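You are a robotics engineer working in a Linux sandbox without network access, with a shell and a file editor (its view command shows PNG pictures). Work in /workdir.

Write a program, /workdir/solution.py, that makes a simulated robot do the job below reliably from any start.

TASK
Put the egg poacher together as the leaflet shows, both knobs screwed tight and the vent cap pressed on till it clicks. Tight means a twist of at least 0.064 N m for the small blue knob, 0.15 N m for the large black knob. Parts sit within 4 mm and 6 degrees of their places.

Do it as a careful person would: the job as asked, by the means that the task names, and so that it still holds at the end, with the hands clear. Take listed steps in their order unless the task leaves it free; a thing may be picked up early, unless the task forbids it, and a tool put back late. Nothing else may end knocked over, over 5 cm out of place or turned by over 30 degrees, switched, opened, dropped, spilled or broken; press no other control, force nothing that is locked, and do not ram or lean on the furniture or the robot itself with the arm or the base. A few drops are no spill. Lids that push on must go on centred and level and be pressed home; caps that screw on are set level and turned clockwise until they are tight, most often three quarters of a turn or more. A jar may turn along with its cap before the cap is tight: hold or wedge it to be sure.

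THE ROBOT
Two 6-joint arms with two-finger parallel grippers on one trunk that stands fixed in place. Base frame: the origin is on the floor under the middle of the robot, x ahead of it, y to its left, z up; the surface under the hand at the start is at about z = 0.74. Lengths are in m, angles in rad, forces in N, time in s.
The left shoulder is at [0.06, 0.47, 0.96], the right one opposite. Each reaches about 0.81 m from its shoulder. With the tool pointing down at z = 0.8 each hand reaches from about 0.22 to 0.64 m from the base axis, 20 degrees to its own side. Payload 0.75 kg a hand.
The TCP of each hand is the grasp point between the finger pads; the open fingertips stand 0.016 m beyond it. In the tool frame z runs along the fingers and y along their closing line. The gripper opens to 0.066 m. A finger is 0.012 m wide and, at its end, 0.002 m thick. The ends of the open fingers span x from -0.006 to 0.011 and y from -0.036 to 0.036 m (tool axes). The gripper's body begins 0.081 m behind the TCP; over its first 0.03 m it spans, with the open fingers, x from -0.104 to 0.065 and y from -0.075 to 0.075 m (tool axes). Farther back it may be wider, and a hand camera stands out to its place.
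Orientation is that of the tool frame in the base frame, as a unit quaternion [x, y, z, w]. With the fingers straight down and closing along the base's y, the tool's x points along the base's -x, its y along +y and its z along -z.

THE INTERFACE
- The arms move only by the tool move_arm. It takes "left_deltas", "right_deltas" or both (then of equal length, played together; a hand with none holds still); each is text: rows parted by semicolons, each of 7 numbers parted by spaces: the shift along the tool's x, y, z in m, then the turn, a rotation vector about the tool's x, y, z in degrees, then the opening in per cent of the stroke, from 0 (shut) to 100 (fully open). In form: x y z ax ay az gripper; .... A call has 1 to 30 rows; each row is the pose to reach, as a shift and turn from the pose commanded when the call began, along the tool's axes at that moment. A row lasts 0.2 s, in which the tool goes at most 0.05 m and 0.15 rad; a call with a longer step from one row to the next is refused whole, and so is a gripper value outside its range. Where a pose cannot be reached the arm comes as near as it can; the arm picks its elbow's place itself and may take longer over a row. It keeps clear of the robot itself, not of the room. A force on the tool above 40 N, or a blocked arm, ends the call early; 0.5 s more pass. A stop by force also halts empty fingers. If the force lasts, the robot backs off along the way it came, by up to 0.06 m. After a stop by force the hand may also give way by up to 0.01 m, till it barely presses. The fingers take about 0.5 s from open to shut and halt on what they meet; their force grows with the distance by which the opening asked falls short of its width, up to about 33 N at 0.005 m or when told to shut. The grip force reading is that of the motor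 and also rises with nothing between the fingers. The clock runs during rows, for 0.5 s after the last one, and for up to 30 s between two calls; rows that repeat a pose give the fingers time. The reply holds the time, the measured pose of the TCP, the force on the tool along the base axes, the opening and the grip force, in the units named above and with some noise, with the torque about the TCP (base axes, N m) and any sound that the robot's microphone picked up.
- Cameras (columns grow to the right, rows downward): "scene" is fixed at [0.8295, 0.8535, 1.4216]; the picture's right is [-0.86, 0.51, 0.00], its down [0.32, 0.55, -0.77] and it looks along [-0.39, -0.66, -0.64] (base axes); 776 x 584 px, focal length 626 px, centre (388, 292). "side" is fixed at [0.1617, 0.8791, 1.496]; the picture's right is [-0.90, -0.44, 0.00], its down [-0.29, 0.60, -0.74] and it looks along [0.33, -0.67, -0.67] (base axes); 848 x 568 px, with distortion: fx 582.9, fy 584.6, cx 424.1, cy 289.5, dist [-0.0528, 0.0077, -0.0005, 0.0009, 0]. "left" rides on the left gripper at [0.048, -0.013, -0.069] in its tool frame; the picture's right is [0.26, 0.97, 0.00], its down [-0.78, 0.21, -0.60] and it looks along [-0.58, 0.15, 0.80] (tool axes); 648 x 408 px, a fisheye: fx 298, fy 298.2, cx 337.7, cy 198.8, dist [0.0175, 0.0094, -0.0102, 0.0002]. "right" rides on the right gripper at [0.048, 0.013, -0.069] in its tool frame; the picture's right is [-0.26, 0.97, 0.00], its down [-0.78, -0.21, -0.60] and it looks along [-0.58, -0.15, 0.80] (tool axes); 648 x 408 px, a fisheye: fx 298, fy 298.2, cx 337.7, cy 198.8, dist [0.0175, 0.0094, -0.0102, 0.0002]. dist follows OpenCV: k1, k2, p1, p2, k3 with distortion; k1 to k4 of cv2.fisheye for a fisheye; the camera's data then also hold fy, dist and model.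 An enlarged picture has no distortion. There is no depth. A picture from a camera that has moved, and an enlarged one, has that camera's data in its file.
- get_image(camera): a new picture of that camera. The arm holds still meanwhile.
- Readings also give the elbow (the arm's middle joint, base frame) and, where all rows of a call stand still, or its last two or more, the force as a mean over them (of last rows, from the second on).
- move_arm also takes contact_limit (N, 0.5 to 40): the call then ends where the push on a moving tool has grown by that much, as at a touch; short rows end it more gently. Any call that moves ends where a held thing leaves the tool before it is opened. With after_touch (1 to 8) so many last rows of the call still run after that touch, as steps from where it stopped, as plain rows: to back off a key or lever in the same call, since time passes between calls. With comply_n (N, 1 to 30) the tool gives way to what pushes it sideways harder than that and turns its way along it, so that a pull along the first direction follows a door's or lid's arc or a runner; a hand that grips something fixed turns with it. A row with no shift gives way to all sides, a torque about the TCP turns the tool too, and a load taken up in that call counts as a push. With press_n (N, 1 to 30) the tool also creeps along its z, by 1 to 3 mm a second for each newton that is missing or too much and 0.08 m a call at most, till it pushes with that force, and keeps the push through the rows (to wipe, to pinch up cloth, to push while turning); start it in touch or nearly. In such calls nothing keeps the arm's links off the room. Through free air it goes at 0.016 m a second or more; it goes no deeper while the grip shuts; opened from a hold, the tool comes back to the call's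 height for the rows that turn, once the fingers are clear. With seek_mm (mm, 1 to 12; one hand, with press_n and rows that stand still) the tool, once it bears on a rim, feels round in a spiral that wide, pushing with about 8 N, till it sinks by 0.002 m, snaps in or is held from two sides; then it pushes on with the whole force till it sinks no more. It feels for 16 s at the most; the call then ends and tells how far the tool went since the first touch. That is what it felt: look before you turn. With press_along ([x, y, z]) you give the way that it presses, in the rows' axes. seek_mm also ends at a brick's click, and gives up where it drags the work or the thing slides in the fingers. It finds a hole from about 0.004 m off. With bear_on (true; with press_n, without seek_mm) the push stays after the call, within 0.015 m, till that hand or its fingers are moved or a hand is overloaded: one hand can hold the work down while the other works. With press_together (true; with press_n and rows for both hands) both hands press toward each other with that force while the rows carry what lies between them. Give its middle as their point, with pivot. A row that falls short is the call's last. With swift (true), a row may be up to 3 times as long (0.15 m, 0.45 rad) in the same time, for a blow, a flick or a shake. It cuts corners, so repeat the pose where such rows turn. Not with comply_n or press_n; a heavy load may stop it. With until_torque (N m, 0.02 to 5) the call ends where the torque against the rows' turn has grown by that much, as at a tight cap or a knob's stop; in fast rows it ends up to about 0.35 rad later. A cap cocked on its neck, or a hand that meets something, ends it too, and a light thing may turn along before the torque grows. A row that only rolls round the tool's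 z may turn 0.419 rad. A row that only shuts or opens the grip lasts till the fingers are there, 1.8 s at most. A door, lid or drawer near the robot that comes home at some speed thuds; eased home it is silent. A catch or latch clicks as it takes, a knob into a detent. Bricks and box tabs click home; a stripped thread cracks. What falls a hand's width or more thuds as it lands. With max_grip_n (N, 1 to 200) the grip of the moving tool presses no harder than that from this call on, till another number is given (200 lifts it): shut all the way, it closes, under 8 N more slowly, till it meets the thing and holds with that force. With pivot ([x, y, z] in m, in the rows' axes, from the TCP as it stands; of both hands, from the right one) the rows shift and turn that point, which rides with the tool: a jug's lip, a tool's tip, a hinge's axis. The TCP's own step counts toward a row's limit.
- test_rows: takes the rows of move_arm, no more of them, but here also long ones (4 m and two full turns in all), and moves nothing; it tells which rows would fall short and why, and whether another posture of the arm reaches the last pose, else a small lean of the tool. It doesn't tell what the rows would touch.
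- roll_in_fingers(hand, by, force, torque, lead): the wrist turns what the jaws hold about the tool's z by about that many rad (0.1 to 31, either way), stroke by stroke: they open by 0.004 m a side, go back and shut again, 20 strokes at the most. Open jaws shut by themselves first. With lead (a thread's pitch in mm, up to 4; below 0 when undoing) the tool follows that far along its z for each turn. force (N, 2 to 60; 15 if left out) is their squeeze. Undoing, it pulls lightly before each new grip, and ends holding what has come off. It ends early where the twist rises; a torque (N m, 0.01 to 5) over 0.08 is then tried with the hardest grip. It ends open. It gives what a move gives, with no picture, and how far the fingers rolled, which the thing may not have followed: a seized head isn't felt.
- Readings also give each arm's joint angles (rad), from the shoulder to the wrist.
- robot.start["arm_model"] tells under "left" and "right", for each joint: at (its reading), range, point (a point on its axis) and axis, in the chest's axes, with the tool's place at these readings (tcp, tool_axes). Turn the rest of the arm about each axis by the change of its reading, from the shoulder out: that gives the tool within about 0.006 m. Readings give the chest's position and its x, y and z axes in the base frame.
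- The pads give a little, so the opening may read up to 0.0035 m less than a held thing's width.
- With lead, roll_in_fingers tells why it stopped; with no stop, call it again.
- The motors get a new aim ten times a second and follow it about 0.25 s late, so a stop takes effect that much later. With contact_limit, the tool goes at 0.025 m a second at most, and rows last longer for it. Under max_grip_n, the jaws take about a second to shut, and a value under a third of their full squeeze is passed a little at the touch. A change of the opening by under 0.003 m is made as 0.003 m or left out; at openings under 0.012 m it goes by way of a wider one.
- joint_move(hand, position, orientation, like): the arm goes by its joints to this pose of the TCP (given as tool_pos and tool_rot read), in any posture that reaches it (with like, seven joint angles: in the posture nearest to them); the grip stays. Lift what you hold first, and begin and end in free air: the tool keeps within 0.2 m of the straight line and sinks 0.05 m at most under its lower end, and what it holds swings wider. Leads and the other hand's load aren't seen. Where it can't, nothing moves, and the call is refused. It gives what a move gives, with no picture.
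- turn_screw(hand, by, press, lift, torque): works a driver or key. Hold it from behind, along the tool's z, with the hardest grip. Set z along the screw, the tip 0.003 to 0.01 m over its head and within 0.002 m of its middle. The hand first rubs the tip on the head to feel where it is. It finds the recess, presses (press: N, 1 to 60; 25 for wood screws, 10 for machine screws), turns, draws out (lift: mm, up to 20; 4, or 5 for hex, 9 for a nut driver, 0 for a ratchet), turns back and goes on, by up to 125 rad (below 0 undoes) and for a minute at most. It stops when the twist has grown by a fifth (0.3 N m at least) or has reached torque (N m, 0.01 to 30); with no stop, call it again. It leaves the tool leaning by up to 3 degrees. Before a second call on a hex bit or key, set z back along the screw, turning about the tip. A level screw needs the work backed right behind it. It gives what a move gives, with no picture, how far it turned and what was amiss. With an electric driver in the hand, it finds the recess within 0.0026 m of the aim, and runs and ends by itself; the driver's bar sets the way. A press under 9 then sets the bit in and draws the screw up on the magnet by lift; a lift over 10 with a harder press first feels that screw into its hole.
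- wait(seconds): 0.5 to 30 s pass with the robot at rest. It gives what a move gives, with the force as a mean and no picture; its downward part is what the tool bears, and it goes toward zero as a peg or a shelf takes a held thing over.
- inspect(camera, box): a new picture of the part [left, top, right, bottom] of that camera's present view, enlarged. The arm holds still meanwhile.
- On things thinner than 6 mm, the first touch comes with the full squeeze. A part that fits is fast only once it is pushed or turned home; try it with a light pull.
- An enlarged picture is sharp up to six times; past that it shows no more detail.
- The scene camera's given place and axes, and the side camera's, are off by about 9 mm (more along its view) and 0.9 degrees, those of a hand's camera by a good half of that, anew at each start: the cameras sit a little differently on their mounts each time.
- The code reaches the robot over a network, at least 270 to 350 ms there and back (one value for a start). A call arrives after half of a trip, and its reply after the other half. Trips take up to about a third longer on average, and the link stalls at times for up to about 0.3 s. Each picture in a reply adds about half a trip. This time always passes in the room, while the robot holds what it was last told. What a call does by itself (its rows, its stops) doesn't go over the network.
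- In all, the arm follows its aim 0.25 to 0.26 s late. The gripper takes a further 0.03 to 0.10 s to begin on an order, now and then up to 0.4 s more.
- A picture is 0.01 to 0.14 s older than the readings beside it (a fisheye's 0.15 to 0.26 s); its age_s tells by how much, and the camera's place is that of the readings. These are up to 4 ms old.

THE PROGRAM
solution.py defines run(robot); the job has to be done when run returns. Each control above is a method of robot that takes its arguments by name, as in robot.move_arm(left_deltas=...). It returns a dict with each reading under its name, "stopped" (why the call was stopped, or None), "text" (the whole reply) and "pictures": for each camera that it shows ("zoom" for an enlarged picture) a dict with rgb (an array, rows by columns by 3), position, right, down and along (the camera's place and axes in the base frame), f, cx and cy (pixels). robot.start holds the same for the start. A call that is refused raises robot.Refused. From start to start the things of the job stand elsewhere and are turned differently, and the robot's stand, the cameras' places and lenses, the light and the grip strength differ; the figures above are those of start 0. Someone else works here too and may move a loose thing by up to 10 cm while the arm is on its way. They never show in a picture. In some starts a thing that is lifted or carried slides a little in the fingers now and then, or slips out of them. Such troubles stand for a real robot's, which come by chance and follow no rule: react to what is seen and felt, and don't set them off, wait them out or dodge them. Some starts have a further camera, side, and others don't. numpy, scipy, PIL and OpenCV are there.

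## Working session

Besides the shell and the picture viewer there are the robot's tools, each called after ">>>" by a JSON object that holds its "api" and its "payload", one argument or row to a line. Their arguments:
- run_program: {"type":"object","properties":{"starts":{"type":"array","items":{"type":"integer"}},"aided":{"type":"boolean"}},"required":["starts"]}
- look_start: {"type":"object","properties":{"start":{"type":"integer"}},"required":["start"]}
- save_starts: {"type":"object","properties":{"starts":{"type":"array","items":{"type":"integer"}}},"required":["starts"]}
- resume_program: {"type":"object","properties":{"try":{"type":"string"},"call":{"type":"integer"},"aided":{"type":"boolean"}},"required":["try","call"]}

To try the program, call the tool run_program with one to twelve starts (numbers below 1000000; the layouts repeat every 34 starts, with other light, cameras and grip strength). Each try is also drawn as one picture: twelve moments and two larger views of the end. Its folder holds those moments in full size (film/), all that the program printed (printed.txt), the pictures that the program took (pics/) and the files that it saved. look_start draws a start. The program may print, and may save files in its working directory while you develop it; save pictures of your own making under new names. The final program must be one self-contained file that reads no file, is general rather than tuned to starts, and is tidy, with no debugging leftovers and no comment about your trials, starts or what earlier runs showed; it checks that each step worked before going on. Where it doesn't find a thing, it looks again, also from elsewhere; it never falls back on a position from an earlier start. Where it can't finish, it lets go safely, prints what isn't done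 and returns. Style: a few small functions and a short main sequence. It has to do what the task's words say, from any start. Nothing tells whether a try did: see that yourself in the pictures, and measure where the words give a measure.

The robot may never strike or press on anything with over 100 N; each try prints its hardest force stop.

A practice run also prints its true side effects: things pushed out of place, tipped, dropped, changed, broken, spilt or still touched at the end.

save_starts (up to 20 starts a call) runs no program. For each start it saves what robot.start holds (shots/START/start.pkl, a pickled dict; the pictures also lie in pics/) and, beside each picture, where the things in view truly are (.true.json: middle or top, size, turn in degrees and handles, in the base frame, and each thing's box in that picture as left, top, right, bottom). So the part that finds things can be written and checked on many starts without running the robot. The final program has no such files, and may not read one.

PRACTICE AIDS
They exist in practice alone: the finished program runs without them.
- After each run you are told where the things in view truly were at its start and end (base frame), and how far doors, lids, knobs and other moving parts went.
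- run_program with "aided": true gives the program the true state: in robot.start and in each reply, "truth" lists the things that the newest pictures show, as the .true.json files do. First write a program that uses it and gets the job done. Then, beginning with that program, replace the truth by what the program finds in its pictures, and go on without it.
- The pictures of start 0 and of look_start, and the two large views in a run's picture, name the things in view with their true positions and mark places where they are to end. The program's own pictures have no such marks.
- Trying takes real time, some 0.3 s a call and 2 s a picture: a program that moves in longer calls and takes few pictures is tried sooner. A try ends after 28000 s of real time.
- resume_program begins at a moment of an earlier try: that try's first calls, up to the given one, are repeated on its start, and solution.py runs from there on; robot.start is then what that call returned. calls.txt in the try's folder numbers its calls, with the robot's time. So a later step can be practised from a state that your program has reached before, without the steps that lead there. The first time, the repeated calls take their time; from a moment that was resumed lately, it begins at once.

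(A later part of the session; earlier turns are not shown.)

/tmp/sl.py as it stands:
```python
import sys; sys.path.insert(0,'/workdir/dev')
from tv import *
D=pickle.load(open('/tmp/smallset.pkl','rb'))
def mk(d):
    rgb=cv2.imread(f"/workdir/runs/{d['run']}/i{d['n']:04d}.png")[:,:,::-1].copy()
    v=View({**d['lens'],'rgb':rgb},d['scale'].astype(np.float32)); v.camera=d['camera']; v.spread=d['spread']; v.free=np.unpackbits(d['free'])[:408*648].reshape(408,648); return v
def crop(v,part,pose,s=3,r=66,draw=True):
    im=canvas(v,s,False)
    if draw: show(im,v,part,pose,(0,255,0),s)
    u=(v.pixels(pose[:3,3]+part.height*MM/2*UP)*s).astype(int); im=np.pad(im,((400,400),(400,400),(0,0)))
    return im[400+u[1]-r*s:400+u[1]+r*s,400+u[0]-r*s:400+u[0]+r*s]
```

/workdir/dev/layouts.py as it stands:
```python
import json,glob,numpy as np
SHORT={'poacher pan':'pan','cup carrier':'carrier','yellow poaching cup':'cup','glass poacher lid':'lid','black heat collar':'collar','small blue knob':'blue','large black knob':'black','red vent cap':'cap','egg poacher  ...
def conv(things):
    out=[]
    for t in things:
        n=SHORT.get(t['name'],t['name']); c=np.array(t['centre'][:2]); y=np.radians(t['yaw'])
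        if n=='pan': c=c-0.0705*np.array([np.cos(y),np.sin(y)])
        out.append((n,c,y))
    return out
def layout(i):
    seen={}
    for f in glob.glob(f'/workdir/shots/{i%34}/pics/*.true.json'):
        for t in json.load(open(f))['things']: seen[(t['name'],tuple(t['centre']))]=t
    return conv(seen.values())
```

```bash
cd /workdir; cat src/e_handling.py; cat src/g_run.py
```

```text
# ---------------------------------------------------------------- handling

GRIPS = {  # part: height of the grip, width between the pads (mm), pads' offset from the roll axis
    CARRIER: (9, 16, 3), LID: (52.5, 14, 3), CUP: (42, 4, 3), COLLAR: (6, 50, 3),
    BLUE_KNOB: (12, 24, 0), BLACK_KNOB: (19, 36, 0), CAP: (10, 18, 2)}
PAD = 10.8 * MM
BODY = np.array([[x, y, -81] for x in (-30, 30) for y in (-75, -40, 40, 75)]
                + [[x, y, z] for x, z in ((-104, -81), (-65, -81), (65, -62), (40, -62)) for y in (-30, 0, 30)]) * MM


def gape(part):
    return min(STROKE, (GRIPS[part][1] + 20) * MM)


def pinches(thing, outward, by_rim):
    """Points at which the pads can meet on a thing, each with the direction of the squeeze."""
    origin, height = thing.pose[:3, 3], GRIPS[thing.part][0] * MM
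    if by_rim:
        sides = [heading(outward + turn) for turn in np.arange(135, 226, 15) * DEG]
        return [(origin + (30.5 * side + 23 * UP) * MM, side * np.cos(15 * DEG) - UP * np.sin(15 * DEG))
                for side in sides if side @ thing.pose[:3, 0] < 0.6]
    if thing.part is CUP:
        return [(origin + 31.5 * MM * thing.pose[:3, 0] + height * UP, thing.pose[:3, 0])]
    return [(origin + height * UP, heading(outward + turn)) for turn in np.arange(0, 180, 15) * DEG]


def grips(arm, thing, lean, by_rim):
    """Tool poses whose fingers lean outward by this angle, each with the pose that the squeeze gives the thing.

    Only a cup may be tipped by the squeeze, and only away from the table.
    """
    for point, squeeze in pinches(thing, bearing(thing.xy - arm.shoulder[:2]), by_rim):
        for side in (-1, 1):
            tool = arm.leaning(point + 4 * MM * np.sin(lean) * UP, bearing(squeeze) - side * np.pi / 2, lean)
            tip = np.cross(squeeze, side * tool[:3, 1])
            squeezed = frame(point, rot(tip)) @ frame(-point) @ thing.pose
            if norm(tip) < 3 * DEG or (thing.part is CUP and squeezed[2, 3] > thing.pose[2, 3] - 2 * MM):
                yield tool @ frame([-GRIPS[thing.part][2] * MM, 0, -PAD]), squeezed


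def clearance(bench, tool, thing):
    """How far the open hand stays from the furniture and from the things other than this one."""
    fingers = [finger_corners(gape(thing.part), side, length) for side in (-1, 1) for length in np.arange(0, 0.08, 0.015)]
    points = apply(tool, np.vstack(fingers + [BODY]))
    x, y, radius, top = bench.footprints(thing).T
    beside = norm(points[:, None, :2] - np.c_[x, y]) - radius
    body = points[-len(BODY):]
    leaflet = 0.72 + 0.3 * (body[:, 2] - TABLE) - body[:, 0] + np.maximum(0, abs(body[:, 1] - 0.2) - 0.33)
    platform = np.maximum(points[:, 0] - 0.195, points[:, 2] - TABLE - 0.05)
    return min(np.maximum(beside, points[:, 2:] - top).min(), body[:, 2].min() - TABLE, leaflet.min(), platform.min())


def reaches(arm, tool):
    """Joint angles at a tool pose if the arm also has room to come and go there, else None."""
    joints = arm.solve_all([tool, backed(tool, 0.03), lifted(tool, 0.01)])
    return None if joints is None or joints[:, 4].min() < 0.28 or abs(joints[:, 3]).max() > 1 else joints[0]


def best_grip(bench, arms, thing, most_lean, suits=None, by_rim=False):
    """The most upright clear grip that reaches a thing and suits its seat, or None.

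    A grip is an arm, its tool's pose in the thing's frame and the held thing's pose in the tool's.
    """
    for lean in np.arange(0, most_lean + 1, 4) * DEG:
        for arm in arms:
            options = []
            for tool, squeezed in grips(arm, thing, lean, by_rim):
                q = reaches(arm, tool)
                free = 0 if q is None else 1 if thing.level > TABLE + 0.01 else clearance(bench, tool, thing)
                if free > 6 * MM:
                    merit = min(free, 0.02) / 0.01 - abs(q[5]) - abs(q[3]) + min(q[2], 0.7)
                    options.append((merit, inverse(thing.pose) @ tool, inverse(tool) @ squeezed))
            for _, grip, held in sorted(options, key=lambda option: -option[0]):
                if suits is None or suits(arm, held):
                    return arm, grip, held
    return None


def pick(bench, thing, choose):
    """Steer the fingers round a thing and lift it a little. choose(arms) gives an arm and a grip."""
    part, choice = thing.part, choose(bench.arms)
    if choice is None:
        raise Failure(f"no grip reaches the {part.name}")
    arm, grip, _ = choice
    above = arm.raised(backed(thing.pose @ grip, 0.05), thing.level + (0.17 if part in LARGE else 0.13))
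    bench.use(arm).travel(above, opening=STROKE)
    must_see(bench, arm, thing, arm.look(), 0.03 if thing.level < TABLE + 0.01 else 6 * MM)
    choice = choose([arm])
    if choice is None:
        raise Failure(f"the {part.name} is out of reach now")
    _, grip, held = choice
    arm.travel(arm.raised(backed(thing.pose @ grip, 0.045), 0), above[2, 3])
    must_see(bench, arm, thing, arm.look(), 5 * MM)
    arm.move(backed(thing.pose @ grip, 0.02), opening=gape(part))
    sight(bench, arm, thing, arm.look(), 2 * MM)
    arm.trim(backed(thing.pose @ grip, 0.008))
    arm.settle(thing.pose @ grip)
    arm.load, arm.held = thing, inverse(arm.tool) @ thing.pose @ grip @ held
    arm.held[1, 3] = held[1, 3]
    close_on(arm, part)
    clear = arm.raised(lifted(arm.tool, 0.02), 0)
    for _ in range(3):
        if arm.tool[2, 3] < clear[2, 3] - 8 * MM:
            arm.move(clear)
    measure_load(arm, arm.look())
    return arm


def check_grip(arm, part):
    if arm.read("opening") < (GRIPS[part][1] * 0.8 - 2) * MM:
        raise Failure(f"the {part.name} is not in the hand")


def close_on(arm, part):
    arm.grip(0)
    check_grip(arm, part)


def measure_load(arm, view):
    """Measure anew how the load lies in the hand, allowing for a slide, and blank it out of the view."""
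    part, guess = arm.load.part, arm.tool @ arm.held
    check_grip(arm, part)
    pads = apply(arm.tool, PAD * UP)
    to_part = shift_matrix(guess[:3, 3] - pads) @ np.kron(np.eye(2), arm.tool[:3, :3])
    sizes = [2.5 * MM, 0.8 * MM, 2.5 * MM] + ([0.01, 0.01, 0.03] if part is LID else [0.03, 0.12, 0.05])
    spread = to_part @ np.diag(sizes) ** 2 @ to_part.T
    fits = [fit_edges(view, lambda pose: outline(part, view, pose), guess, spread * k * k, 18 * k) for k in (1, 2, 3)]
    fit = max(zip(fits, (1, 0.85, 0.75)), key=lambda pair: pair[0].match * pair[1])[0]
    if fit.match > 0.3 and part is not LID:
        arm.held = inverse(arm.tool) @ fit.pose
    view.hide_part(part, arm.tool @ arm.held)
    return view


def holding_at(arm, pose):
    """The tool pose that puts the load at this pose."""
    return pose @ inverse(arm.held)


def carry(bench, arm, pose):
    """Take the load to a pose, just high enough to clear what lies on the way."""
    now, part = arm.tool @ arm.held, arm.load.part
    way = swept(np.array([[*now[:2, 3], max(part.radius, 0.04), 0]]), (pose - now)[:2, 3])
    tops = [cylinder[3] for cylinder in bench.footprints(arm.load) if gap(way, cylinder[None]) < 0.02]
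    arm.travel(arm.raised(holding_at(arm, pose), 0), max(tops + [TABLE]) + 0.035 + arm.tool[2, 3] - now[2, 3])


def height_over(arm, pose):
    return (arm.tool @ arm.held - pose)[2, 3]


def descend(arm, pose):
    """Lower the load in short steps until it is at this pose or rests on something."""
    height = height_over(arm, pose)
    while height > -MM and height_over(arm, pose) < height + 3.5 * MM:
        height = max(height - 5 * MM, -1.5 * MM)
        arm.trim(holding_at(arm, lifted(pose, height)), free=False)


def release(arm):
    """Take the strain out of the arm, so that it doesn't spring, and open: a little from a cup, wide from the rest."""
    width = arm.read("opening")
    arm.bear(0)
    arm.grip(min(STROKE, width + (11 if width < 8 * MM else 26) * MM))


def withdraw(arm):
    arm.move(arm.raised(backed(arm.tool, 0.025), 0), arm.raised(backed(arm.tool, 0.05), 0))


def let_go(arm, level):
    """Leave the load where it rests."""
    pose = arm.tool @ arm.held
    arm.load.moved_to(pose[:2, 3], level, bearing(pose[:, 0]))
    release(arm)
    arm.load = None
    withdraw(arm)


def free_place(bench, arm):
    """The nearest clear place on the table where the load can be set down and taken again upright."""
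    thing, places = arm.load, bench.places
    others = np.vstack([bench.footprints(thing), bench.reserved])
    free = np.minimum(bench.room, (norm(places[:, None] - others[:, :2]) - others[:, 2]).min(1)) - thing.part.radius
    reach = norm(places - arm.shoulder[:2]) + 0.03 * (thing.part is CUP)
    cost = norm(places - thing.xy) + 4 * np.maximum(0, 0.04 - free) + 6 * np.maximum(0, reach - 0.55)
    fingers = holding_at(arm, upright((0, 0), 0))[:3, 2]
    lean = np.arccos(min(1, -fingers[2]))
    usable = (free > 0.012) & (reach > 0.3 + 0.46 * lean) & (reach < 0.68)
    for xy in places[usable][np.argsort(cost[usable])][:300]:
        for outward in (bearing(thing.xy - arm.shoulder[:2]) - thing.yaw, bearing(fingers)):
            pose = upright(xy, TABLE, bearing(xy - arm.shoulder[:2]) - outward)
            tool = holding_at(arm, pose)
            if clearance(bench, tool, thing) > 0.012 and reaches(arm, tool) is not None:
                return pose
    return upright(thing.xy, thing.level, thing.yaw)


def put_down(bench, arm):
    pose = free_place(bench, arm)
    carry(bench, arm, lifted(pose, 0.025))
    measure_load(arm, arm.look())
    arm.settle(arm.raised(holding_at(arm, lifted(pose, 0.008)), 0), 3 * MM)
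    descend(arm, upright((arm.tool @ arm.held)[:2, 3], pose[2, 3], bearing(pose[:, 0])))
    let_go(arm, pose[2, 3])


def set_aside(bench, thing):
    """Move a thing to a free place within upright reach, with a leaning hand if it lies far off."""
    def choose(arms):
        return (best_grip(bench, arms, thing, 32)
                or best_grip(bench, arms, thing, 44, by_rim=thing.part is CUP))

    put_down(bench, pick(bench, thing, choose))




def run(robot):
    bench = Bench(robot)
    try:
        survey(bench)
        persist(bench, bench[PAN], bring_pan)
        for thing in in_order(bench, SEATS):
            assemble(bench, thing)
        print("The egg poacher is put together.")
    except Failure as trouble:
        missing = [thing.part.name for thing in bench.things if not thing.fitted]
        print(f"Not done, as {trouble}. Not fitted: {', '.join(missing) or 'nothing'}.")
    try:
        free_hand(bench)
        bench.use(None)
    except Failure as trouble:
        print(f"The hand is not clear, as {trouble}.")
```

```bash
cd /workdir; cat src/f_task.py
```

```text
# ---------------------------------------------------------------- the pan

WORK = np.array([0.32, 0.03])


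def hook(arm, centre, pull):
    """The tool pose with open fingers against the inside of the pan's wall, on the side of the pull."""
    tip = np.r_[centre + 80 * MM * pull, TABLE + 0.036]
    pose = arm.reaching(tip + 0.016 * UP, bearing(-pull))
    return frame(tip - 0.016 * pose[:3, 2], pose[:3, :3])


def in_the_way(bench, pan):
    """The things that the pan would run into on its way to the work place."""
    bench.reserved = swept(pan.footprint, WORK - pan.xy)
    blocking = []
    for thing in bench.things:
        own = pan.footprint[:1 if thing.part is LID else None]
        closest = gap(thing.footprint, swept(own, WORK - pan.xy))
        if thing is not pan and closest < min(0.012, gap(thing.footprint, own) - 0.003):
            blocking.append(thing)
    return sorted(blocking, key=lambda thing: thing.part.radius)


def drag_pan(bench, pan):
    """Hook the fingers into the pan and draw it to the work place."""
    pull = (WORK - pan.xy) / norm(WORK - pan.xy)
    arm = min(bench.arms, key=lambda arm: max(norm(xy + 0.08 * pull - arm.shoulder[:2]) for xy in (pan.xy, WORK)))
    bench.use(arm).travel(arm.raised(hook(arm, pan.xy, pull), TABLE + 0.19), opening=STROKE)
    must_see(bench, arm, pan, arm.look(), 0.03)
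    pull = (WORK - pan.xy) / norm(WORK - pan.xy)
    start = hook(arm, pan.xy - 0.012 * pull, pull)
    arm.move(arm.raised(lifted(start, 0.045), 0), start, opening=0.03)
    arm.move(hook(arm, WORK - min(0.01, norm(WORK - pan.xy)) * pull, pull), speed=0.3)
    arm.trim(hook(arm, WORK, pull), free=False)
    end = hook(arm, WORK - 0.012 * pull, pull)
    arm.move(end, arm.raised(end, TABLE + 0.08))
    arm.move(arm.raised(end, TABLE + 0.19), opening=STROKE)
    pan.moved_to(WORK, TABLE, pan.yaw)
    must_see(bench, arm, pan, arm.look(), 0.06)


def bring_pan(bench, pan):
    """Clear the way and bring the pan to where both hands can work upright."""
    for _ in range(4):
        if norm(WORK - pan.xy) < 8 * MM:
            pan.fitted = True
            return
        for thing in in_the_way(bench, pan):
            persist(bench, thing, set_aside)
        drag_pan(bench, pan)
    raise Failure("the pan doesn't come to the work place")


# ---------------------------------------------------------------- assembly

SEATS = {  # part: what it sits on, its foot's distance from that one's axis and its height on it, its way in (mm)
    CARRIER: (PAN, 0, 46, 16), BLUE_KNOB: (CARRIER, 0, 14.5, 8), CUP: (CARRIER, 56, -23.5, 26),
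    LID: (PAN, 0, 56, 6), COLLAR: (LID, 0, 46, 16), BLACK_KNOB: (LID, 0, 54, 8), CAP: (LID, 56, 48.5, 8)}
TWISTS = {BLUE_KNOB: 0.064, BLACK_KNOB: 0.15}
MOST_LEAN = {CARRIER: 20, LID: 20, CUP: 32}
TRIES = 5


def seats(bench, part):
    """The poses that the part may end in, in the frame of what it sits on."""
    base, radius, height, _ = SEATS[part]
    if part is CUP:
        poses = [upright(heading(turn) * radius * MM, height * MM, turn) for turn in np.arange(45, 360, 90) * DEG]
        taken = np.array([thing.xy for thing in bench.stack])
        return [pose for pose in poses if norm(taken - (bench[base].pose @ pose)[:2, 3]).min() > 0.03]
    lead = 2 * DEG  # for its knob may take it along a little
    return [upright((radius * MM, 0), height * MM, turn + lead) for turn in np.arange(0, 6.28, part.period or 10 * DEG)]


def tipped(arm, pose, lean):
    """A pose leaning a little toward the shoulder, which lengthens the arm's reach."""
    return nudged(pose, np.r_[0, 0, 0, np.cross(heading(bearing(pose[:3, 3] - arm.shoulder)), UP) * lean])


def best_seat(bench, arm, part, held):
    """The seat that suits a part held like this best, in the frame of what it sits on; None if none is in reach."""
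    base, options = bench[SEATS[part][0]].pose, []
    for seat in seats(bench, part):
        for lean in np.array([0, 3, 6] if part is CUP else [0]) * DEG:
            pose = tipped(arm, base @ seat, lean)
            tool = pose @ inverse(held)
            joints = arm.solve_all([tool, lifted(tool, (SEATS[part][3] + 5) * MM)])
            if joints is not None and tool[2, 2] < -np.cos(22 * DEG):
                roll = joints[0] @ arm.clockwise
                cost = (-norm(pose[:2, 3] - bench.right.shoulder[:2]) if part is CUP else
                        tool[:3, 0] @ -base[:3, 0] if part is CAP else abs(roll + ROLL) if part in TWISTS else abs(roll))
                options.append((cost, len(options), inverse(base) @ pose))
                break
    return min(options)[2] if options else None


def fetch(bench, thing):
    """Take a thing in a grip that also reaches its seat; first bring it nearer if there is no such grip."""
    def choose(arms):
        return best_grip(bench, arms, thing, MOST_LEAN.get(thing.part, 0),
                         lambda arm, held: best_seat(bench, arm, thing.part, held) is not None)

    for _ in range(3):
        choice = choose(bench.arms)
        if choice:
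            break
        set_aside(bench, thing)
    if choice and thing.part in LARGE:
        for turn in (90, 0):
            inspect_stack(bench, choice[0], turn)
    elif choice and choice[0] is not bench.busy:
        inspect_stack(bench, choice[0])
    return pick(bench, thing, choose)


def sight_base(bench, arm, part, view):
    """Update what a part sits on, and with it all that is fitted; False if none of it shows."""
    base = bench[SEATS[part][0]]
    for thing in bench.stack:
        if thing.part in SMALL and SEATS[thing.part][0] is base.part:
            view.hide_part(thing.part, thing.pose)
    seen = sight_stack(bench, arm, view, 3 * MM)
    if base.part is CARRIER:
        base.vote(view)
        seen |= sight(bench, arm, base, view, 2 * MM)
    return seen


def offer(bench, arm):
    """Hold the load just above the way in to its seat, steered by the camera; returns the seat's pose."""
    part = arm.load.part
    base, way_in = bench[SEATS[part][0]], SEATS[part][3] * MM
    seat = best_seat(bench, arm, part, arm.held)
    if seat is None:
        raise Failure(f"the seat of the {part.name} is out of reach")
    seen = part in LARGE
    if seen:
        shift_stack(bench, arm.landmarks.get(base.landmark, base.xy) - base.xy)
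    carry(bench, arm, lifted(base.pose @ seat, way_in + 0.025))
    for height in (0.008, 0.003):
        view = measure_load(arm, arm.look())
        seen |= part in SMALL and sight_base(bench, arm, part, view)
        arm.settle(holding_at(arm, lifted(base.pose @ seat, way_in + height)), 0.7 * MM)
    if not seen:
        raise Failure(f"the {base.part.name} doesn't show")
    return base.pose @ seat


def sink(arm, newtons):
    """Bear down until the hand sinks no more."""
    for _ in range(5):
        before = arm.tool[2, 3]
        arm.bear(newtons)
        if arm.tool[2, 3] > before - 1.5 * MM:
            return


def lower(arm, seat):
    """Lower the load into its seat, feeling round for the way in where it catches or might."""
    descend(arm, seat)
    sure = arm.load.part in (CARRIER, CUP, COLLAR)
    for width in (4 * MM, 6 * MM, 8 * MM, 0):
        if sure and height_over(arm, seat) < 3 * MM:
            return
        if width:
            sink(arm, 4)
            arm.stir(width)
            sink(arm, 4)
        sure = True
    raise Failure(f"the {arm.load.part.name} doesn't go in")


def start_thread(arm, seat):
    """Set a knob on its stud and give it a first turn."""
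    lower(arm, lifted(seat, 6.5 * MM))
    arm.bear(10)
    arm.glide(arm.clockwise * (ROLL - arm.q @ arm.clockwise), 30, until_torque=0.1)


def press_on(arm, seat):
    """Set the cap on its stub and press ever harder until it clicks."""
    lower(arm, lifted(seat, 4 * MM))
    for newtons in range(10, 61, 5):
        arm.bear(newtons)
        if "click" in arm.reading["text"]:
            return
    raise Failure("the vent cap doesn't click")


def check_seated(bench, arm, thing):
    """Look from above whether a thing sits in its place."""
    part = thing.part
    arm.move(arm.raised(arm.tool, max(thing.level + 0.11, TABLE + 0.2)), opening=STROKE)
    view = arm.look()
    must_see(bench, arm, thing, view, 3 * MM)
    if not sight_base(bench, arm, part, view):
        raise Failure(f"the place of the {part.name} doesn't show")
    base = bench[SEATS[part][0]]
    if min(norm((base.pose @ seat)[:2, 3] - thing.xy) for seat in seats(bench, part)) > 4.5 * MM:
        raise Failure(f"the {part.name} doesn't sit in its place")


def stirred_up(bench):
    for thing in bench.stack:
        thing.moved_to(thing.xy, thing.level, thing.yaw)


def install(bench, thing):
    arm = fetch(bench, thing)
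    seat = offer(bench, arm)
    (start_thread if thing.part in TWISTS else press_on if thing.part is CAP else lower)(arm, seat)
    flats = bearing(arm.tool[:, 0])
    let_go(arm, seat[2, 3])
    stirred_up(bench)
    if thing.part in TWISTS:
        thing.moved_to(thing.xy, thing.level, flats)
    else:
        check_seated(bench, arm, thing)
    thing.fitted = True


# ---------------------------------------------------------------- the knobs

def knob_grip(arm, knob):
    """The upright tool pose on a knob's flats with the most room to turn clockwise; None if there is none."""
    height = knob.level + (GRIPS[knob.part][0] + 1) * MM + PAD
    tools = [upright(knob.xy, height, knob.yaw + turn) @ frame(0, DOWN) for turn in np.arange(0, 360, 90) * DEG]
    tools = [tool for tool in tools if arm.solve_all([tool]) is not None]
    return min(tools, key=lambda tool: arm.solve(tool) @ arm.clockwise, default=None)


def approach_knob(bench, knob):
    """Bring an open hand over a knob on its stud."""
    arm = next((arm for arm in (bench.busy, *bench.arms) if knob_grip(arm, knob) is not None), None)
    if arm is None:
        raise Failure(f"the {knob.part.name} is out of reach")
    if arm is not bench.busy:
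        inspect_stack(bench, arm)
    arm.travel(arm.raised(lifted(knob_grip(arm, knob), 0.045), 0), opening=STROKE)
    view = arm.look()
    must_see(bench, arm, knob, view, 4 * MM)
    if sight_base(bench, arm, knob.part, view):
        knob.moved_to(bench[SEATS[knob.part][0]].xy, knob.level, knob.yaw)
    return arm


def turn_knob(bench, knob, angle, newtons, **options):
    """Take a knob, turn it clockwise while bearing on it, and open again; True if nothing stopped it."""
    arm = bench.busy
    tool = knob_grip(arm, knob)
    if tool is None:
        raise Failure(f"the {knob.part.name} is out of reach")
    arm.move(tool)
    arm.settle(tool, 1.5 * MM)
    close_on(arm, knob.part)
    arm.bear(newtons)
    free = arm.glide(arm.clockwise * min(angle, ROLL - arm.q @ arm.clockwise), 30, **options)
    release(arm)
    shift_stack(bench, arm.tool[:2, 3] - knob.xy)
    knob.moved_to(knob.xy, knob.level, bearing(arm.tool[:, 0]))
    return free


def screw_tight(bench, knob):
    """Run a knob down and tighten it, bearing on it so that the work doesn't turn along."""
    arm = approach_knob(bench, knob)
    for _ in range(16):
        running = turn_knob(bench, knob, 6, 12, until_torque=0.07)
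        if not running and not turn_knob(bench, knob, 1.2, 20, until_torque=TWISTS[knob.part] + 0.17):
            withdraw(arm)
            stirred_up(bench)
            return
    raise Failure(f"the {knob.part.name} doesn't get tight")


def square_up(bench, knob):
    """Where a knob has taken its part along, turn that on by the tight knob until it lines up with the handle."""
    base = bench[SEATS[knob.part][0]]
    for _ in range(6):
        base.votes = 0.0
        for turn in (30, -30):
            sight_base(bench, bench.busy, knob.part, inspect_stack(bench, bench.busy, turn))
        error = wrap(base.yaw - bench[PAN].yaw, base.part.period)
        if abs(error) < 3.5 * DEG:
            return
        arm = approach_knob(bench, knob)
        before = knob.yaw
        turn_knob(bench, knob, error % base.part.period, 0)
        base.moved_to(base.xy, base.level, base.yaw + knob.yaw - before)
        withdraw(arm)
        stirred_up(bench)
    raise Failure(f"the {base.part.name} doesn't line up with the handle")


# ---------------------------------------------------------------- the job

def free_hand(bench):
    """Set down what the busy hand still holds and raise the open hand."""
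    arm = bench.busy
    if arm.load and arm.read("opening") > 1.5 * MM:
        put_down(bench, arm)
    elif arm.asked == 0:
        release(arm)
    arm.load = None
    arm.move(arm.raised(arm.tool, TABLE + 0.2))


def persist(bench, thing, step):
    """Try a step on a thing several times; after a failure free the hand and find the thing anew."""
    for attempt in range(TRIES):
        try:
            if attempt:
                free_hand(bench)
                inspect_stack(bench, bench.busy) if thing.fitted else search(bench, thing)
            return step(bench, thing)
        except Failure as trouble:
            print(f"Trying again, as {trouble}.")
    raise Failure(f"the {thing.part.name} could not be handled")


def in_order(bench, parts):
    return [thing for part in parts
            for thing in sorted(bench.things, key=lambda thing: norm(thing.xy - bench.left.shoulder[:2])) if thing.part is part]


def assemble(bench, thing):
    persist(bench, thing, install)
    if thing.part in TWISTS:
        persist(bench, thing, screw_tight)
        persist(bench, thing, square_up)
```

```bash
cd /workdir; cat dev/harness.py dev/x8.py dev/build.sh; cat dev/smoke.py
```

```text
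# ---------------------------------------------------------------- dev harness
import sys, pickle, traceback, time
sys.path.insert(0, '/workdir/dev')
from rec import Rec
from layouts import conv, layout, SHORT as LONG
np.set_printoptions(precision=1, suppress=True, linewidth=200)
SHORT = dict(pan=PAN, carrier=CARRIER, lid=LID, cup=CUP, collar=COLLAR, blue=BLUE_KNOB, black=BLACK_KNOB, cap=CAP)
_look = Arm.look
def look_and_save(self):
    view = _look(self)
    n = self.robot.n
    cv2.imwrite(f'i{n:04d}.png', view.lens['rgb'][:, :, ::-1])
    self.robot.note(view=n, arm=self.name, q=view.q, opening=view.opening, error=self.error.copy(), spread=self.error_spread.copy(), mount=self.mount, white=self.white)
    return view
Arm.look = look_and_save
def say(robot, *a): print(f'[{robot.n}]', *a, flush=True)
def dump(bench, name):
    arms = [{k: (v and bench.things.index(v) if k == 'load' else v) for k, v in a.__dict__.items() if k not in ('robot', 'reading')} for a in bench.arms]
    things = [{**t.__dict__, 'part': t.part.name} for t in bench.things]
    n = bench.left.robot.n
    pickle.dump(dict(arms=arms, things=things, busy=bench.busy and bench.busy.name, n=n, places=getattr(bench, 'places', None), room=getattr(bench, 'room', None), reserved=bench.reserved), open(f'state_{name}.pkl', 'wb'))
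    log('checkpoint', name)
def restore(robot, name):
    import glob
    S = [(pickle.load(open(f, 'rb')), f) for f in sorted(glob.glob(f'/workdir/runs/*/state_{name}.pkl'), reverse=True)]
    s, f = min(S, key=lambda s: round(sum(abs(a['q'] - np.array(robot.start[a['name'] + '_joint angles'])[JOINTS]).sum() for a in s[0]['arms']), 3))
    print('restored', f, s['n']); bench = Bench.__new__(Bench); arms = []
    reply = robot.wait(seconds=0.5); robot.n = s['n'] + 1
    for d in s['arms']:
        a = Arm.__new__(Arm); a.__dict__.update(d); a.robot = robot; a.reading = reply; arms.append(a)
    bench.left, bench.right = bench.arms = tuple(arms); parts = {p.name: p for p in SHORT.values()}
    bench.things = [Thing(**{k: v for k, v in {**t, 'part': parts[t['part']]}.items() if k in Thing.__dataclass_fields__}) for t in s['things']]
    bench.busy = {a.name: a for a in arms}.get(s['busy'])
    bench.places, bench.room, bench.reserved = s.get('places'), s.get('room'), s.get('reserved')
    for a in arms: a.load = None if a.load is None else bench.things[a.load]
    G.bench = bench
    return bench
def true_things(robot):
    t = robot.start['truth']; t = t['things'] if isinstance(t, dict) else t
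    return [Thing(SHORT[n], upright(c, TABLE, y)) for n, c, y in conv(t) if n in SHORT]
def guarded(robot, main):
    G.robot = robot = Rec(robot)
    try: main(robot)
    except Exception: traceback.print_exc(file=sys.stdout)
    finally: robot.save()
def tr(robot, reply=None):
    """short truth from a fresh look"""
    t = (reply or robot.get_image(camera='scene')).get('truth'); t = t['things'] if isinstance(t, dict) else t
    return t
def brief(things, *names):
    return ' | '.join(f"{t['name'].split()[-1]} {np.array(t['centre']) * 1000} y{t['yaw']} t{t['tilt']}" for t in things if any(n in t['name'] for n in names))
def force(arm): return np.array(arm.reading.get(arm.name + '_mean force', arm.read('force')))
class G: robot = None; bench = None; quiet = False
NAME = {v: k for k, v in SHORT.items()}
HALF = dict(pan=31, carrier=11.25, lid=31, cup=24.5, collar=4, blue=10.5, black=14.5, cap=8.5)
def truth_now():
    out = {}
    for _, _, r in G.robot.log[::-1][:60]:
        for t in r.get('truth') or []:
            if LONG.get(t['name']) in SHORT and (LONG[t['name']] not in out or out[LONG[t['name']]][0] is r): out.setdefault(LONG[t['name']], [r]).append(t)
    return {k: v[1:] for k, v in out.items()}
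def true_of(part, xy):
    ts = truth_now().get(NAME[part])
    if not ts: return None
    t = min(ts, key=lambda t: norm(conv([t])[0][1] - xy)); n, c, y = conv([t])[0]
    return np.r_[c * 1000, t['centre'][2] * 1000 - 740 - HALF[n]], t['yaw'], t['tilt']
def vs_truth(part, pose):
    t = true_of(part, pose[:2, 3])
    if t is None: return ''
    o = f"err {(pose[:3, 3] - TABLE * UP) * 1000 - t[0]}"
    if part.period: o += ' yaw %.0f' % np.degrees(wrap(bearing(pose[:, 0]) - t[1] * DEG, part.period))
    return o + (f' TILT {t[2]}' if t[2] > 1 else '')
def vs_seat(part, xy):
    base, radius, height, _ = SEATS[part]; t, b = true_of(part, xy), true_of(base, xy)
    if t is None or b is None: return ''
    turns = [b[1] + 45 + 90 * k for k in range(4)] if part is CUP else [b[1]]
    turn = min(turns, key=lambda a: norm(t[0] - b[0] - radius * heading(np.radians(a))))
    o = f"TRUE off seat {t[0] - b[0] - radius * heading(np.radians(turn)) - height * UP} tilt {t[2]}"
    return o + (' yaw %.0f' % np.degrees(wrap((t[1] - turn) * DEG, part.period)) if part.period else '')
def extra(arm):
    return ' '.join(l for l in arm.reading['text'].split('\n') if not l.startswith(('left_', 'right_', 'time_s', 'chest', 'truth', 'left joints', 'right joints', 'stops so')))[:330]
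def log(*a):
    with open('log.txt', 'a') as f: print(f'[{G.robot.n}]', *a, file=f)
    if str(a[0]).startswith(('TROUBLE', 'GAVE', 'DONE', 'CRASH')): print(f'[{G.robot.n}]', *a, flush=True)
def wrapped(name, after, owner=None):
    f = getattr(owner, name) if owner else globals()[name]
    def g(*a, **k):
        r = f(*a, **k)
        try: after(r, *a, **k)
        except Exception: traceback.print_exc(file=sys.stdout)
        return r
    setattr(owner, name, g) if owner else globals().__setitem__(name, g)
G.fits = []
def remember(r, *a, **k): G.fit = r; G.fits = G.fits[-5:] + [r]
wrapped('fit_edges', remember)
_update = Thing.update
def update(self, view, fit): G.used = fit; _update(self, view, fit)
Thing.update = update
def after_sight(ok, bench, arm, thing, view, slack):
    f = G.used if ok else G.fit
    log(' sight', arm.name[0], thing.part.name, 'slack %.0f' % (slack * 1000), ok, 'm %.2f s %.2f' % (f.match, f.shown), vs_truth(thing.part, thing.pose), 'votes %.2f' % np.max(thing.votes) if thing.part.period else '')
wrapped('sight', after_sight)
_measure = measure_load
def measure_load(arm, view):
    before = arm.held; G.robot.note(load=arm.load.part.name, held=arm.held); G.fits = []; r = _measure(arm, view)
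    f = G.fits[0]
    log(' load', arm.name[0], arm.load.part.name, 'open %.1f' % (1000 * arm.read('opening')), 'm', '/'.join('%.2f' % f.match for f in G.fits), 's %.2f' % f.shown, 'change', twist_between(before, inverse(arm.tool) @ f.pose if arm.load.part is LID else arm.held) * [1000, 1000, 1000, 57, 57, 57], vs_truth(arm.load.part, arm.tool @ arm.held)); return r
wrapped('pick', lambda arm, bench, thing, choose: log('PICKED', arm.name, thing.part.name, 'lean %.0f' % np.degrees(np.arccos(min(1, -arm.tool[2, 2])))))
def after_offer(seat, bench, arm):
    log('OFFERED', arm.load.part.name, 'believed', (arm.tool @ arm.held - seat)[:3, 3] * 1000, vs_seat(arm.load.part, seat[:2, 3])); G.seat = seat; G.part = arm.load.part
wrapped('offer', after_offer)
def state(arm):
    part = arm.load.part
    if G.seat is None or G.part is not part: return vs_truth(part, arm.tool @ arm.held)
    return f"bel {(arm.tool @ arm.held - G.seat)[:3, 3] * 1000} {vs_seat(part, G.seat[:2, 3])} F {force(arm).round()} op {1000 * arm.read('opening'):.1f}"
G.seat = None
wrapped('stir', lambda r, arm, w: log('  stir', w, state(arm)), Arm)
wrapped('bear', lambda r, arm, n: arm.load and log('  bear', n, state(arm)), Arm)
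wrapped('descend', lambda r, arm, seat: log('  descended', state(arm)))
wrapped('release', lambda r, arm: arm.load and log('  released', state(arm)))
wrapped('set_aside', lambda r, bench, thing: log('SET ASIDE', thing.part.name, thing.xy * 1000, vs_truth(thing.part, thing.pose)))
wrapped('drag_pan', lambda r, bench, pan: log('DRAGGED', pan.xy * 1000, vs_truth(PAN, pan.pose)))
def after_install(r, bench, thing):
    log('INSTALLED', thing.part.name, vs_seat(thing.part, thing.xy), 't %.0f' % bench.busy.reading['time_s']); G.seat = None; dump(bench, f'{NAME[thing.part]}{sum(t.fitted for t in bench.things)}')
wrapped('install', after_install)
_take = Arm.take_in
def take_in(self, reply):
    _take(self, reply)
    if G.robot and extra(self).strip() and not G.quiet: log('  !', extra(self)[:200])
Arm.take_in = take_in
_free = free_hand
def free_hand(bench):
    tb = traceback.extract_tb(sys.exc_info()[2]); log('TROUBLE at', '>'.join(f.name for f in tb if f.name != 'g')); _free(bench)
def which(robot):
    pan = [x for x in conv(robot.start['truth']) if x[0] in ('pan', 'carrier', 'lid')]
    return min(range(34), key=lambda i: sum(norm(c - x[1]) for n, c, y in layout(i) for x in pan if x[0] == n))
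def angles(arm, knob):
    k, b, p = (true_of(x, knob.xy) for x in (knob.part, SEATS[knob.part][0], PAN))
    return 'q6 %.0f lag %.0f Tz %.2f Fz %.0f op %.1f knob %.0f base %.0f pan %.0f z %.1f hand %s' % (np.degrees(arm.q @ arm.clockwise), 1000 * (arm.command - arm.q) @ arm.clockwise, arm.read('ft_torque')[2], force(arm)[2], 1000 * arm.read('opening'), k[1], b[1], p[1], k[0][2] - b[0][2] - SEATS[knob.part][2], (arm.tool[:3, 3] - TABLE * UP) * 1000 - k[0]) + (f' TILT {b[2]}' if b[2] > 1 else '')
def after_glide(r, arm, change, rows, **o):
    if rows == 30:
        knob = arm.load or min((t for t in G.bench.things if t.part in TWISTS), key=lambda t: norm(t.pose[:3, 3] - arm.tool[:3, 3]))
        log('  turned %.0f' % np.degrees(change @ arm.clockwise), o, 'free' if r else 'STOP', angles(arm, knob))
wrapped('glide', after_glide, Arm)
def whole(bench):
    return ' ; '.join(f"{NAME[t.part]} {vs_seat(t.part, t.xy)[14:]}" for t in bench.stack if t.part is not PAN) + f" ; pan {true_of(PAN, WORK)[0][:2]}"
def after_square(r, bench, knob):
    base = bench[SEATS[knob.part][0]]; log('SQUARED believed %.1f' % np.degrees(wrap(base.yaw - bench[PAN].yaw, base.part.period)), whole(bench)); dump(bench, 'squared_' + NAME[knob.part])
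wrapped('square_up', after_square)
wrapped('screw_tight', lambda r, bench, knob: (log('TIGHT', angles(bench.busy, knob)), dump(bench, 'tight_' + NAME[knob.part])))
TRIES = 3
def main(robot):
    G.layout = which(robot); log('layout', G.layout)
    G.bench = bench = Bench(robot)
    survey(bench); dump(bench, 'survey')
    for t in bench.things: log('  ', t.part.name, vs_truth(t.part, t.pose))
    persist(bench, bench[PAN], bring_pan); dump(bench, 'dragged')
    parts = (CARRIER, BLUE_KNOB, CUP) if G.layout in (1, 5, 16, 23, 27) else (LID, COLLAR, BLACK_KNOB, CAP)
    for thing in in_order(bench, parts):
        try: assemble(bench, thing)
        except Failure as e:
            log('GAVE UP', e)
            if thing.part in LARGE: return
            free_hand(bench)
    log('DONE', whole(bench))
def run(robot): guarded(robot, main)
#!/bin/bash
# build.sh [tail files...] -> dev/core.py (library only) and solution.py (library + tails)
cd /workdir; cat src/[a-f]_*.py > dev/core.py
if [ $# -gt 0 ]; then cat dev/core.py "$@" > solution.py; fi
"""Run solution.py on a kinematic fake robot with the vision run for real a few times but its results faked."""
import sys,os,pickle,collections,time; sys.path.insert(0,'/workdir/dev')
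import numpy as np, types
from layouts import layout
S=types.ModuleType('S'); sys.modules['S']=S; exec(compile(open('/workdir/solution.py').read(),'solution.py','exec'),S.__dict__)
os.makedirs('/tmp/smoke',exist_ok=True); os.chdir('/tmp/smoke'); open('log.txt','w').close()
i=int(sys.argv[1]); start=pickle.load(open(f'/workdir/shots/{i}/start.pkl','rb'))
import glob; L=pickle.load(open(sorted(glob.glob(f'/workdir/runs/018_start{i}/log.pkl'))[0],'rb')); start['truth']=L[0][2]['truth']
P=dict(pan=S.PAN,carrier=S.CARRIER,lid=S.LID,cup=S.CUP,collar=S.COLLAR,blue=S.BLUE_KNOB,black=S.BLACK_KNOB,cap=S.CAP)
B=[]; _init=S.Bench.__init__
def init(s,r): _init(s,r); B.append(s)
S.Bench.__init__=init
class Robot:
    class Refused(Exception): pass
    def __init__(s): s.start=start; s.now={k:v for k,v in start.items() if k!='pictures'}; s.turns=0; s.bears=0; s.t=0
    def move_arm(s,**k):
        h='left' if 'left_deltas' in k else 'right'; a=getattr(B[0],h); rows=np.array([r.split() for r in k[h+'_deltas'].split(';')],float); assert len(rows)<=30 and (rows[:,6]>=0).all() and (rows[:,6]<=100.001).all()
        d=np.diff(np.vstack([np.zeros(7),rows]),axis=0); m=3 if k.get('swift') else 1; assert S.norm(d[:,:3]).max()<.05*m
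        q=a.q; half=a.play(a.wanted[-1])/2
        for c in a.wanted: q=c-np.clip(c-q,-half,half)
        if getattr(a,'stiff',0): q=np.r_[a.q[:5],q[5]]
        J=np.zeros(7); J[S.JOINTS]=q; w=rows[-1,6]/100*S.STROKE
        if w==0: w=S.GRIPS[a.load.part][1]*1e-3 if a.load else .036
        s.t+=.2*len(rows)+.85; stop=None
        if 'until_torque' in k: s.turns+=1; stop='torque' if s.turns%10 in(9,0) else None
        s.now.update({h+'_joint angles':J,h+'_tool_pos':a.chain(q)[0][:3,3],h+'_opening':w,'stopped':stop,'text':'a click' if a.load and a.load.part is S.CAP and a.stiff>22 else '','time_s':s.t}); return dict(s.now)
    def get_image(s,camera):
        a=getattr(B[0],camera); c=a.chain(a.q)[0]@a.stated_mount; p=dict(start['pictures'][camera]); p.update(position=c[:3,3],right=c[:3,0],down=c[:3,1],along=c[:3,2])
        return {'pictures':{camera:p},'truth':start['truth']}
    def wait(s,seconds): return dict(s.now)
_send=S.Arm.send
def send(a,commands,*x,**k): a.wanted=np.array(commands); return _send(a,commands,*x,**k)
S.Arm.send=send; _bear=S.Arm.bear
def bear(a,n): a.stiff=n; return _bear(a,n)
S.Arm.bear=bear; S.Arm.stiff=0; _fo=S.Arm.follow
def follow(a,*x,**k): a.stiff=0; return _fo(a,*x,**k)
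S.Arm.follow=follow
count=collections.Counter()
def fake(name,result,key=lambda *a,**k:0,times=1):
    real=getattr(S,name)
    def f(*a,**k):
        tag=(name,sys._getframe(1).f_code.co_name,key(*a,**k)); count[tag]+=1
        if count[tag]<=times: real(*a,**k)
        r=result(*a,**k)
        if name=='fit_edges' and hasattr(S,'remember'): S.remember(r)
        return r
    setattr(S,name,f)
true=lambda:[S.Thing(P[n],S.upright(c,S.TABLE,y)) for n,c,y in layout(i) if n in P]
mk=lambda pose:S.Fit(pose.copy(),np.eye(6)*1e-6,1,.8,.2)
fake('fit_edges',lambda v,m,g,*a,**k:mk(g),times=4)
fake('find',lambda v,part,box=S.AREA,height=S.TABLE,*a,**k:[mk(t.pose) for t in (B[0].things or true()) if t.part is part and (t.xy>box[0]).all() and (t.xy<box[1]).all()],lambda v,part,*a,**k:part.name)
fake('yaw_votes',lambda *a:np.zeros(len(S.YAWS)),lambda v,part,o:part.name)
fake('identify',lambda *a:true())
g=np.stack(np.meshgrid(*(np.arange(*s,.01) for s in S.AREA.T),indexing='ij'),-1).reshape(-1,2)
fake('map_table',lambda *a:(g,np.minimum(g[:,0]-.195,.72-g[:,0])))
S.cv2=types.SimpleNamespace(**{**{k:getattr(S.cv2,k) for k in dir(S.cv2)},'imwrite':lambda *a:0})
t=time.time(); r=Robot(); S.run(r); print('smoke ended, robot time %.0f, cpu %.0f'%(r.t,time.time()-t))
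```

```bash
cd /workdir; cat /tmp/ld.py /tmp/d2.py; grep -h "stir 0.00[68]" runs/019_*/log.txt | cut -c1-170 | head -20; grep -c "stir 0.004" runs/019_*/log.txt
```

```text
exec(open('/tmp/sl.py').read())
D=pickle.load(open('/tmp/lidset.pkl','rb'))
def on(d,n):
    return n in d['T'] and norm(d['T'][n][0][:2]-d['T']['lid'][0][:2])<0.004 and not (d['load'] and d['load'][0]==P[n].name)
exec(open('/tmp/ld.py').read())
from dataclasses import replace
import core
V=[]
for d in D:
    if not on(d,'collar'): continue
    v=mk(d); c,y,_=d['T']['lid']
    if on(d,'black'): v.hide_part(BLACK_KNOB,frame(fit_part(v,BLACK_KNOB,frame(d['T']['black'][0]),4*MM).pose[:3,3]))
    f=fit_part(v,COLLAR,upright(c[:2],0.842),5*MM)
    if f.shown<0.3 or f.match<0.35: print('collar weak',d['run'],d['n'],round(f.shown,2),round(f.match,2)); continue
    ref=f.pose[:3,3]-0.046*UP; v.hide_part(COLLAR,f.pose); V.append((d,v,ref,y,f))
print(len(V),'collar match',np.percentile([f.match for *_,f in V],[5,50]))
rng=np.random.default_rng(0); offs=rng.normal(size=(len(V),2,2))*2.5*MM
for name,part in [('now',LID)]+[(f'{col} {r}',replace(LID,colour=col,rings=r)) for col in (METAL,(1.6,0,-1.6),(2,1,-3),(1,1,-1.6),(2.5,0,-2)) for r in (((104,10.5),),((104,6),(104,10.5)))]:
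    core.LARGE=(PAN,CARRIER,LID,part); E=[];M=[]
    for (d,v,ref,y,f),oo in zip(V,offs):
        for o in oo:
            g=fit_part(v,part,upright(ref[:2]+o,0.796,y),3*MM)
            ray=g.pose[:3,3]-v.camera[:3,3]; E.append((g.pose[:3,3]-ref)*1000); M.append(g.match)
    E=np.array(E); e=norm(E[:,:2]); print(f'{name:44s} xy med {np.median(e):.1f} p90 {np.percentile(e,90):.1f} max {e.max():.1f} n>3 {(e>3).sum()} dz {np.median(E[:,2]):.1f} match {np.median(M):.2f} p10 {np.percentile(M,10):.2f}')
[116]   stir 0.006 bel [-3.3  3.4  6.2] TRUE off seat [1. 0. 6.] tilt 5 F [2. 3. 3.] op 47.4
[152]   stir 0.006 bel [-0.3  2.8 10.9] TRUE off seat [-7.  -4.   8.5] tilt 4 F [ -7. -11.   5.] op 34.2
[155]   stir 0.008 bel [-5.4  2.3  3.3] TRUE off seat [-16.  -11.    0.5] tilt 2 F [-1. -1.  6.] op 34.2
[202]   stir 0.006 bel [-5.4  4.6  6. ] TRUE off seat [-4.3  3.9  3. ] tilt 32 F [ 2.  8. 15.] op 16.7
[151]   stir 0.006 bel [0.7 0.3 6.6] TRUE off seat [-0.9 -1.4  6.8] tilt 2 yaw 34 F [-3.  4.  2.] op 15.1
[155]   stir 0.008 bel [0.6 1.  0.8] TRUE off seat [ 0.1 -0.2  0.8] tilt 0 yaw 29 F [-1. -0.  1.] op 15.1
runs/019_start0/log.txt:4
runs/019_start1/log.txt:2
runs/019_start10/log.txt:3
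runs/019_start13/log.txt:2
runs/019_start16/log.txt:1
runs/019_start2/log.txt:3
runs/019_start21/log.txt:4
runs/019_start23/log.txt:2
runs/019_start32/log.txt:1
runs/019_start5/log.txt:1
```

```bash
cd /workdir; for s in 0 2 10 13 21 32; do f=runs/019_start$s/log.txt; [ -f $f ] && { echo == $s; grep -A14 "OFFERED black" $f | grep -v "sight\| load" | cut -c1-175 | head -12; }; done
```

```text
== 0
[146] OFFERED black knob believed [ 0.8  0.  11.5] TRUE off seat [-7.  -8.   8.5] tilt 1
[147]   descended bel [ 0.8  0.2 11.5] TRUE off seat [-7.  -8.   8.5] tilt 1 F [-3. -9.  7.] op 34.2
[148]   bear 4 bel [ 0.7  0.2 11.5] TRUE off seat [-7.  -8.   8.5] tilt 1 F [ -5. -12.   6.] op 34.2
[149]   stir 0.004 bel [ 1.5  2.2 11.3] TRUE off seat [-7.  -7.   8.5] tilt 3 F [-0. -3.  8.] op 34.2
[150]   bear 4 bel [ 1.3  2.  11.3] TRUE off seat [-7.  -7.   8.5] tilt 2 F [-2. -6.  7.] op 34.2
[151]   bear 4 bel [ 1.4  2.  11.3] TRUE off seat [-7.  -7.   8.5] tilt 2 F [ 0. -1. 11.] op 34.2
[152]   stir 0.006 bel [-0.3  2.8 10.9] TRUE off seat [-7.  -4.   8.5] tilt 4 F [ -7. -11.   5.] op 34.2
[153]   bear 4 bel [-0.4  2.7 11.1] TRUE off seat [-7.  -4.   8.5] tilt 4 F [-3. -6.  6.] op 34.2
[154]   bear 4 bel [-0.4  2.7 11. ] TRUE off seat [-7.  -4.   8.5] tilt 4 F [-2. -6.  7.] op 34.2
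[155]   stir 0.008 bel [-5.4  2.3  3.3] TRUE off seat [-16.  -11.    0.5] tilt 2 F [-1. -1.  6.] op 34.2
[156]   bear 4 bel [-5.   2.8  3.3] TRUE off seat [-17.  -11.    0.5] tilt 1 F [-3. -8.  6.] op 34.2
[157]   bear 10 bel [-5.   2.8  3.2] TRUE off seat [-17.  -11.    0.5] tilt 1 F [ 0.  0. 18.] op 34.2
== 2
[154] OFFERED black knob believed [-0.8 -2.4 10.6] TRUE off seat [0.  0.  9.5] tilt 0
[155]   descended bel [0.8 1.1 9.5] TRUE off seat [2.  3.  8.5] tilt 0 F [ 3.  5. 10.] op 34.7
[156]   bear 4 bel [1.1 1.3 9.5] TRUE off seat [2.  3.  8.5] tilt 0 F [ 3.  8. 12.] op 34.7
[157]   stir 0.004 bel [1.2 0.1 7.9] TRUE off seat [1.  0.  6.5] tilt 1 F [ -6. -10.   4.] op 34.7
[158]   bear 4 bel [1.9 0.9 7.9] TRUE off seat [0.  1.  6.5] tilt 0 F [ 2.  4. 11.] op 34.7
[159]   bear 10 bel [2.  0.9 7.6] TRUE off seat [0.  1.  6.5] tilt 0 F [ 6. 10. 17.] op 34.7
[160]   turned 327 {'until_torque': 0.1} free q6 163 lag 10 Tz 0.03 Fz 8 op 34.7 knob 11 base -36 pan -27 z 5.5 hand [-4.   0.2 30.3]
[161]   bear 0 bel [ 2.1 -0.2  6. ] TRUE off seat [0.  0.  5.5] tilt 0 F [ 1.  4. -2.] op 34.7
[162]   released bel [2.7 0.1 6.1] TRUE off seat [0.  0.  5.5] tilt 0 F [3. 6. 0.] op 60.7
[163] INSTALLED black knob TRUE off seat [0.  0.  5.5] tilt 0 t 301
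[163] checkpoint black4
[165] TROUBLE at 
== 10
[155] OFFERED black knob believed [-0.3 -0.1 10.9] TRUE off seat [-5.  -4.  10.5] tilt 2
[157]   descended bel [0.5 1.2 9.3] TRUE off seat [-4.  -3.   8.5] tilt 2 F [1. 4. 9.] op 34.5
[158]   bear 4 bel [0.5 1.3 9.2] TRUE off seat [-4.  -3.   8.5] tilt 2 F [ -6. -12.   3.] op 34.5
[159]   stir 0.004 bel [0.1 2.8 9. ] TRUE off seat [-4.  -1.   8.5] tilt 1 F [ 1.  2. 12.] op 34.5
[160]   bear 4 bel [0.6 3.5 9.2] TRUE off seat [-3.  -1.   8.5] tilt 1 F [ -5. -10.   4.] op 34.5
[161]   bear 10 bel [0.9 3.6 9.2] TRUE off seat [-4.  -1.   8.5] tilt 1 F [-3. -6. 12.] op 34.5
[162]   turned 320 {'until_torque': 0.1} free q6 163 lag 9 Tz 0.04 Fz 15 op 34.3 knob -112 base -86 pan -87 z 6.5 hand [ 6.9 -0.  27.7]
[163]   bear 0 bel [2.3 4.1 5.7] TRUE off seat [0.  0.  6.5] tilt 0 F [5. 8. 2.] op 34.3
[164]   released bel [2.7 4.2 7.5] TRUE off seat [0.  0.  6.5] tilt 0 F [-0. -1. -2.] op 60.2
[165] INSTALLED black knob TRUE off seat [0.  0.  6.5] tilt 0 t 307
[165] checkpoint black4
[167] TROUBLE at 
== 13
[183] OFFERED black knob believed [-0.8 -0.1  9.2] TRUE off seat [-3.  -1.  11.5] tilt 1
[184]   descended bel [-0.4 -0.3  6.4] TRUE off seat [-3.  -1.   8.5] tilt 1 F [-6. -8.  3.] op 34.6
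[185]   bear 4 bel [0.1 0.3 6.3] TRUE off seat [-3.  -2.   8.5] tilt 1 F [-5. -8.  3.] op 34.6
[186]   stir 0.004 bel [ 0.4 -0.3  4.9] TRUE off seat [0.  0.  6.5] tilt 0 F [-3. -9.  4.] op 34.6
[187]   bear 4 bel [ 0.5 -0.1  4.9] TRUE off seat [0.  0.  6.5] tilt 0 F [-2. -2.  8.] op 34.6
[188]   bear 10 bel [0.8 0.  4.9] TRUE off seat [0.  0.  6.5] tilt 0 F [-3. -7. 13.] op 34.6
[189]   turned 317 {'until_torque': 0.1} free q6 162 lag 13 Tz 0.05 Fz 6 op 34.6 knob -96 base 60 pan -30 z 5.5 hand [-2.7  2.7 24. ]
[190]   bear 0 bel [ 1.3 -0.2  0.7] TRUE off seat [0.  0.  5.5] tilt 0 F [-3. -7. -4.] op 34.6
[191]   released bel [1.6 0.6 2. ] TRUE off seat [0.  0.  5.5] tilt 0 F [-1. -4. -2.] op 60.4
[192] INSTALLED black knob TRUE off seat [0.  0.  5.5] tilt 0 t 364
[192] checkpoint black4
[194] TROUBLE at 
== 21
== 32
```

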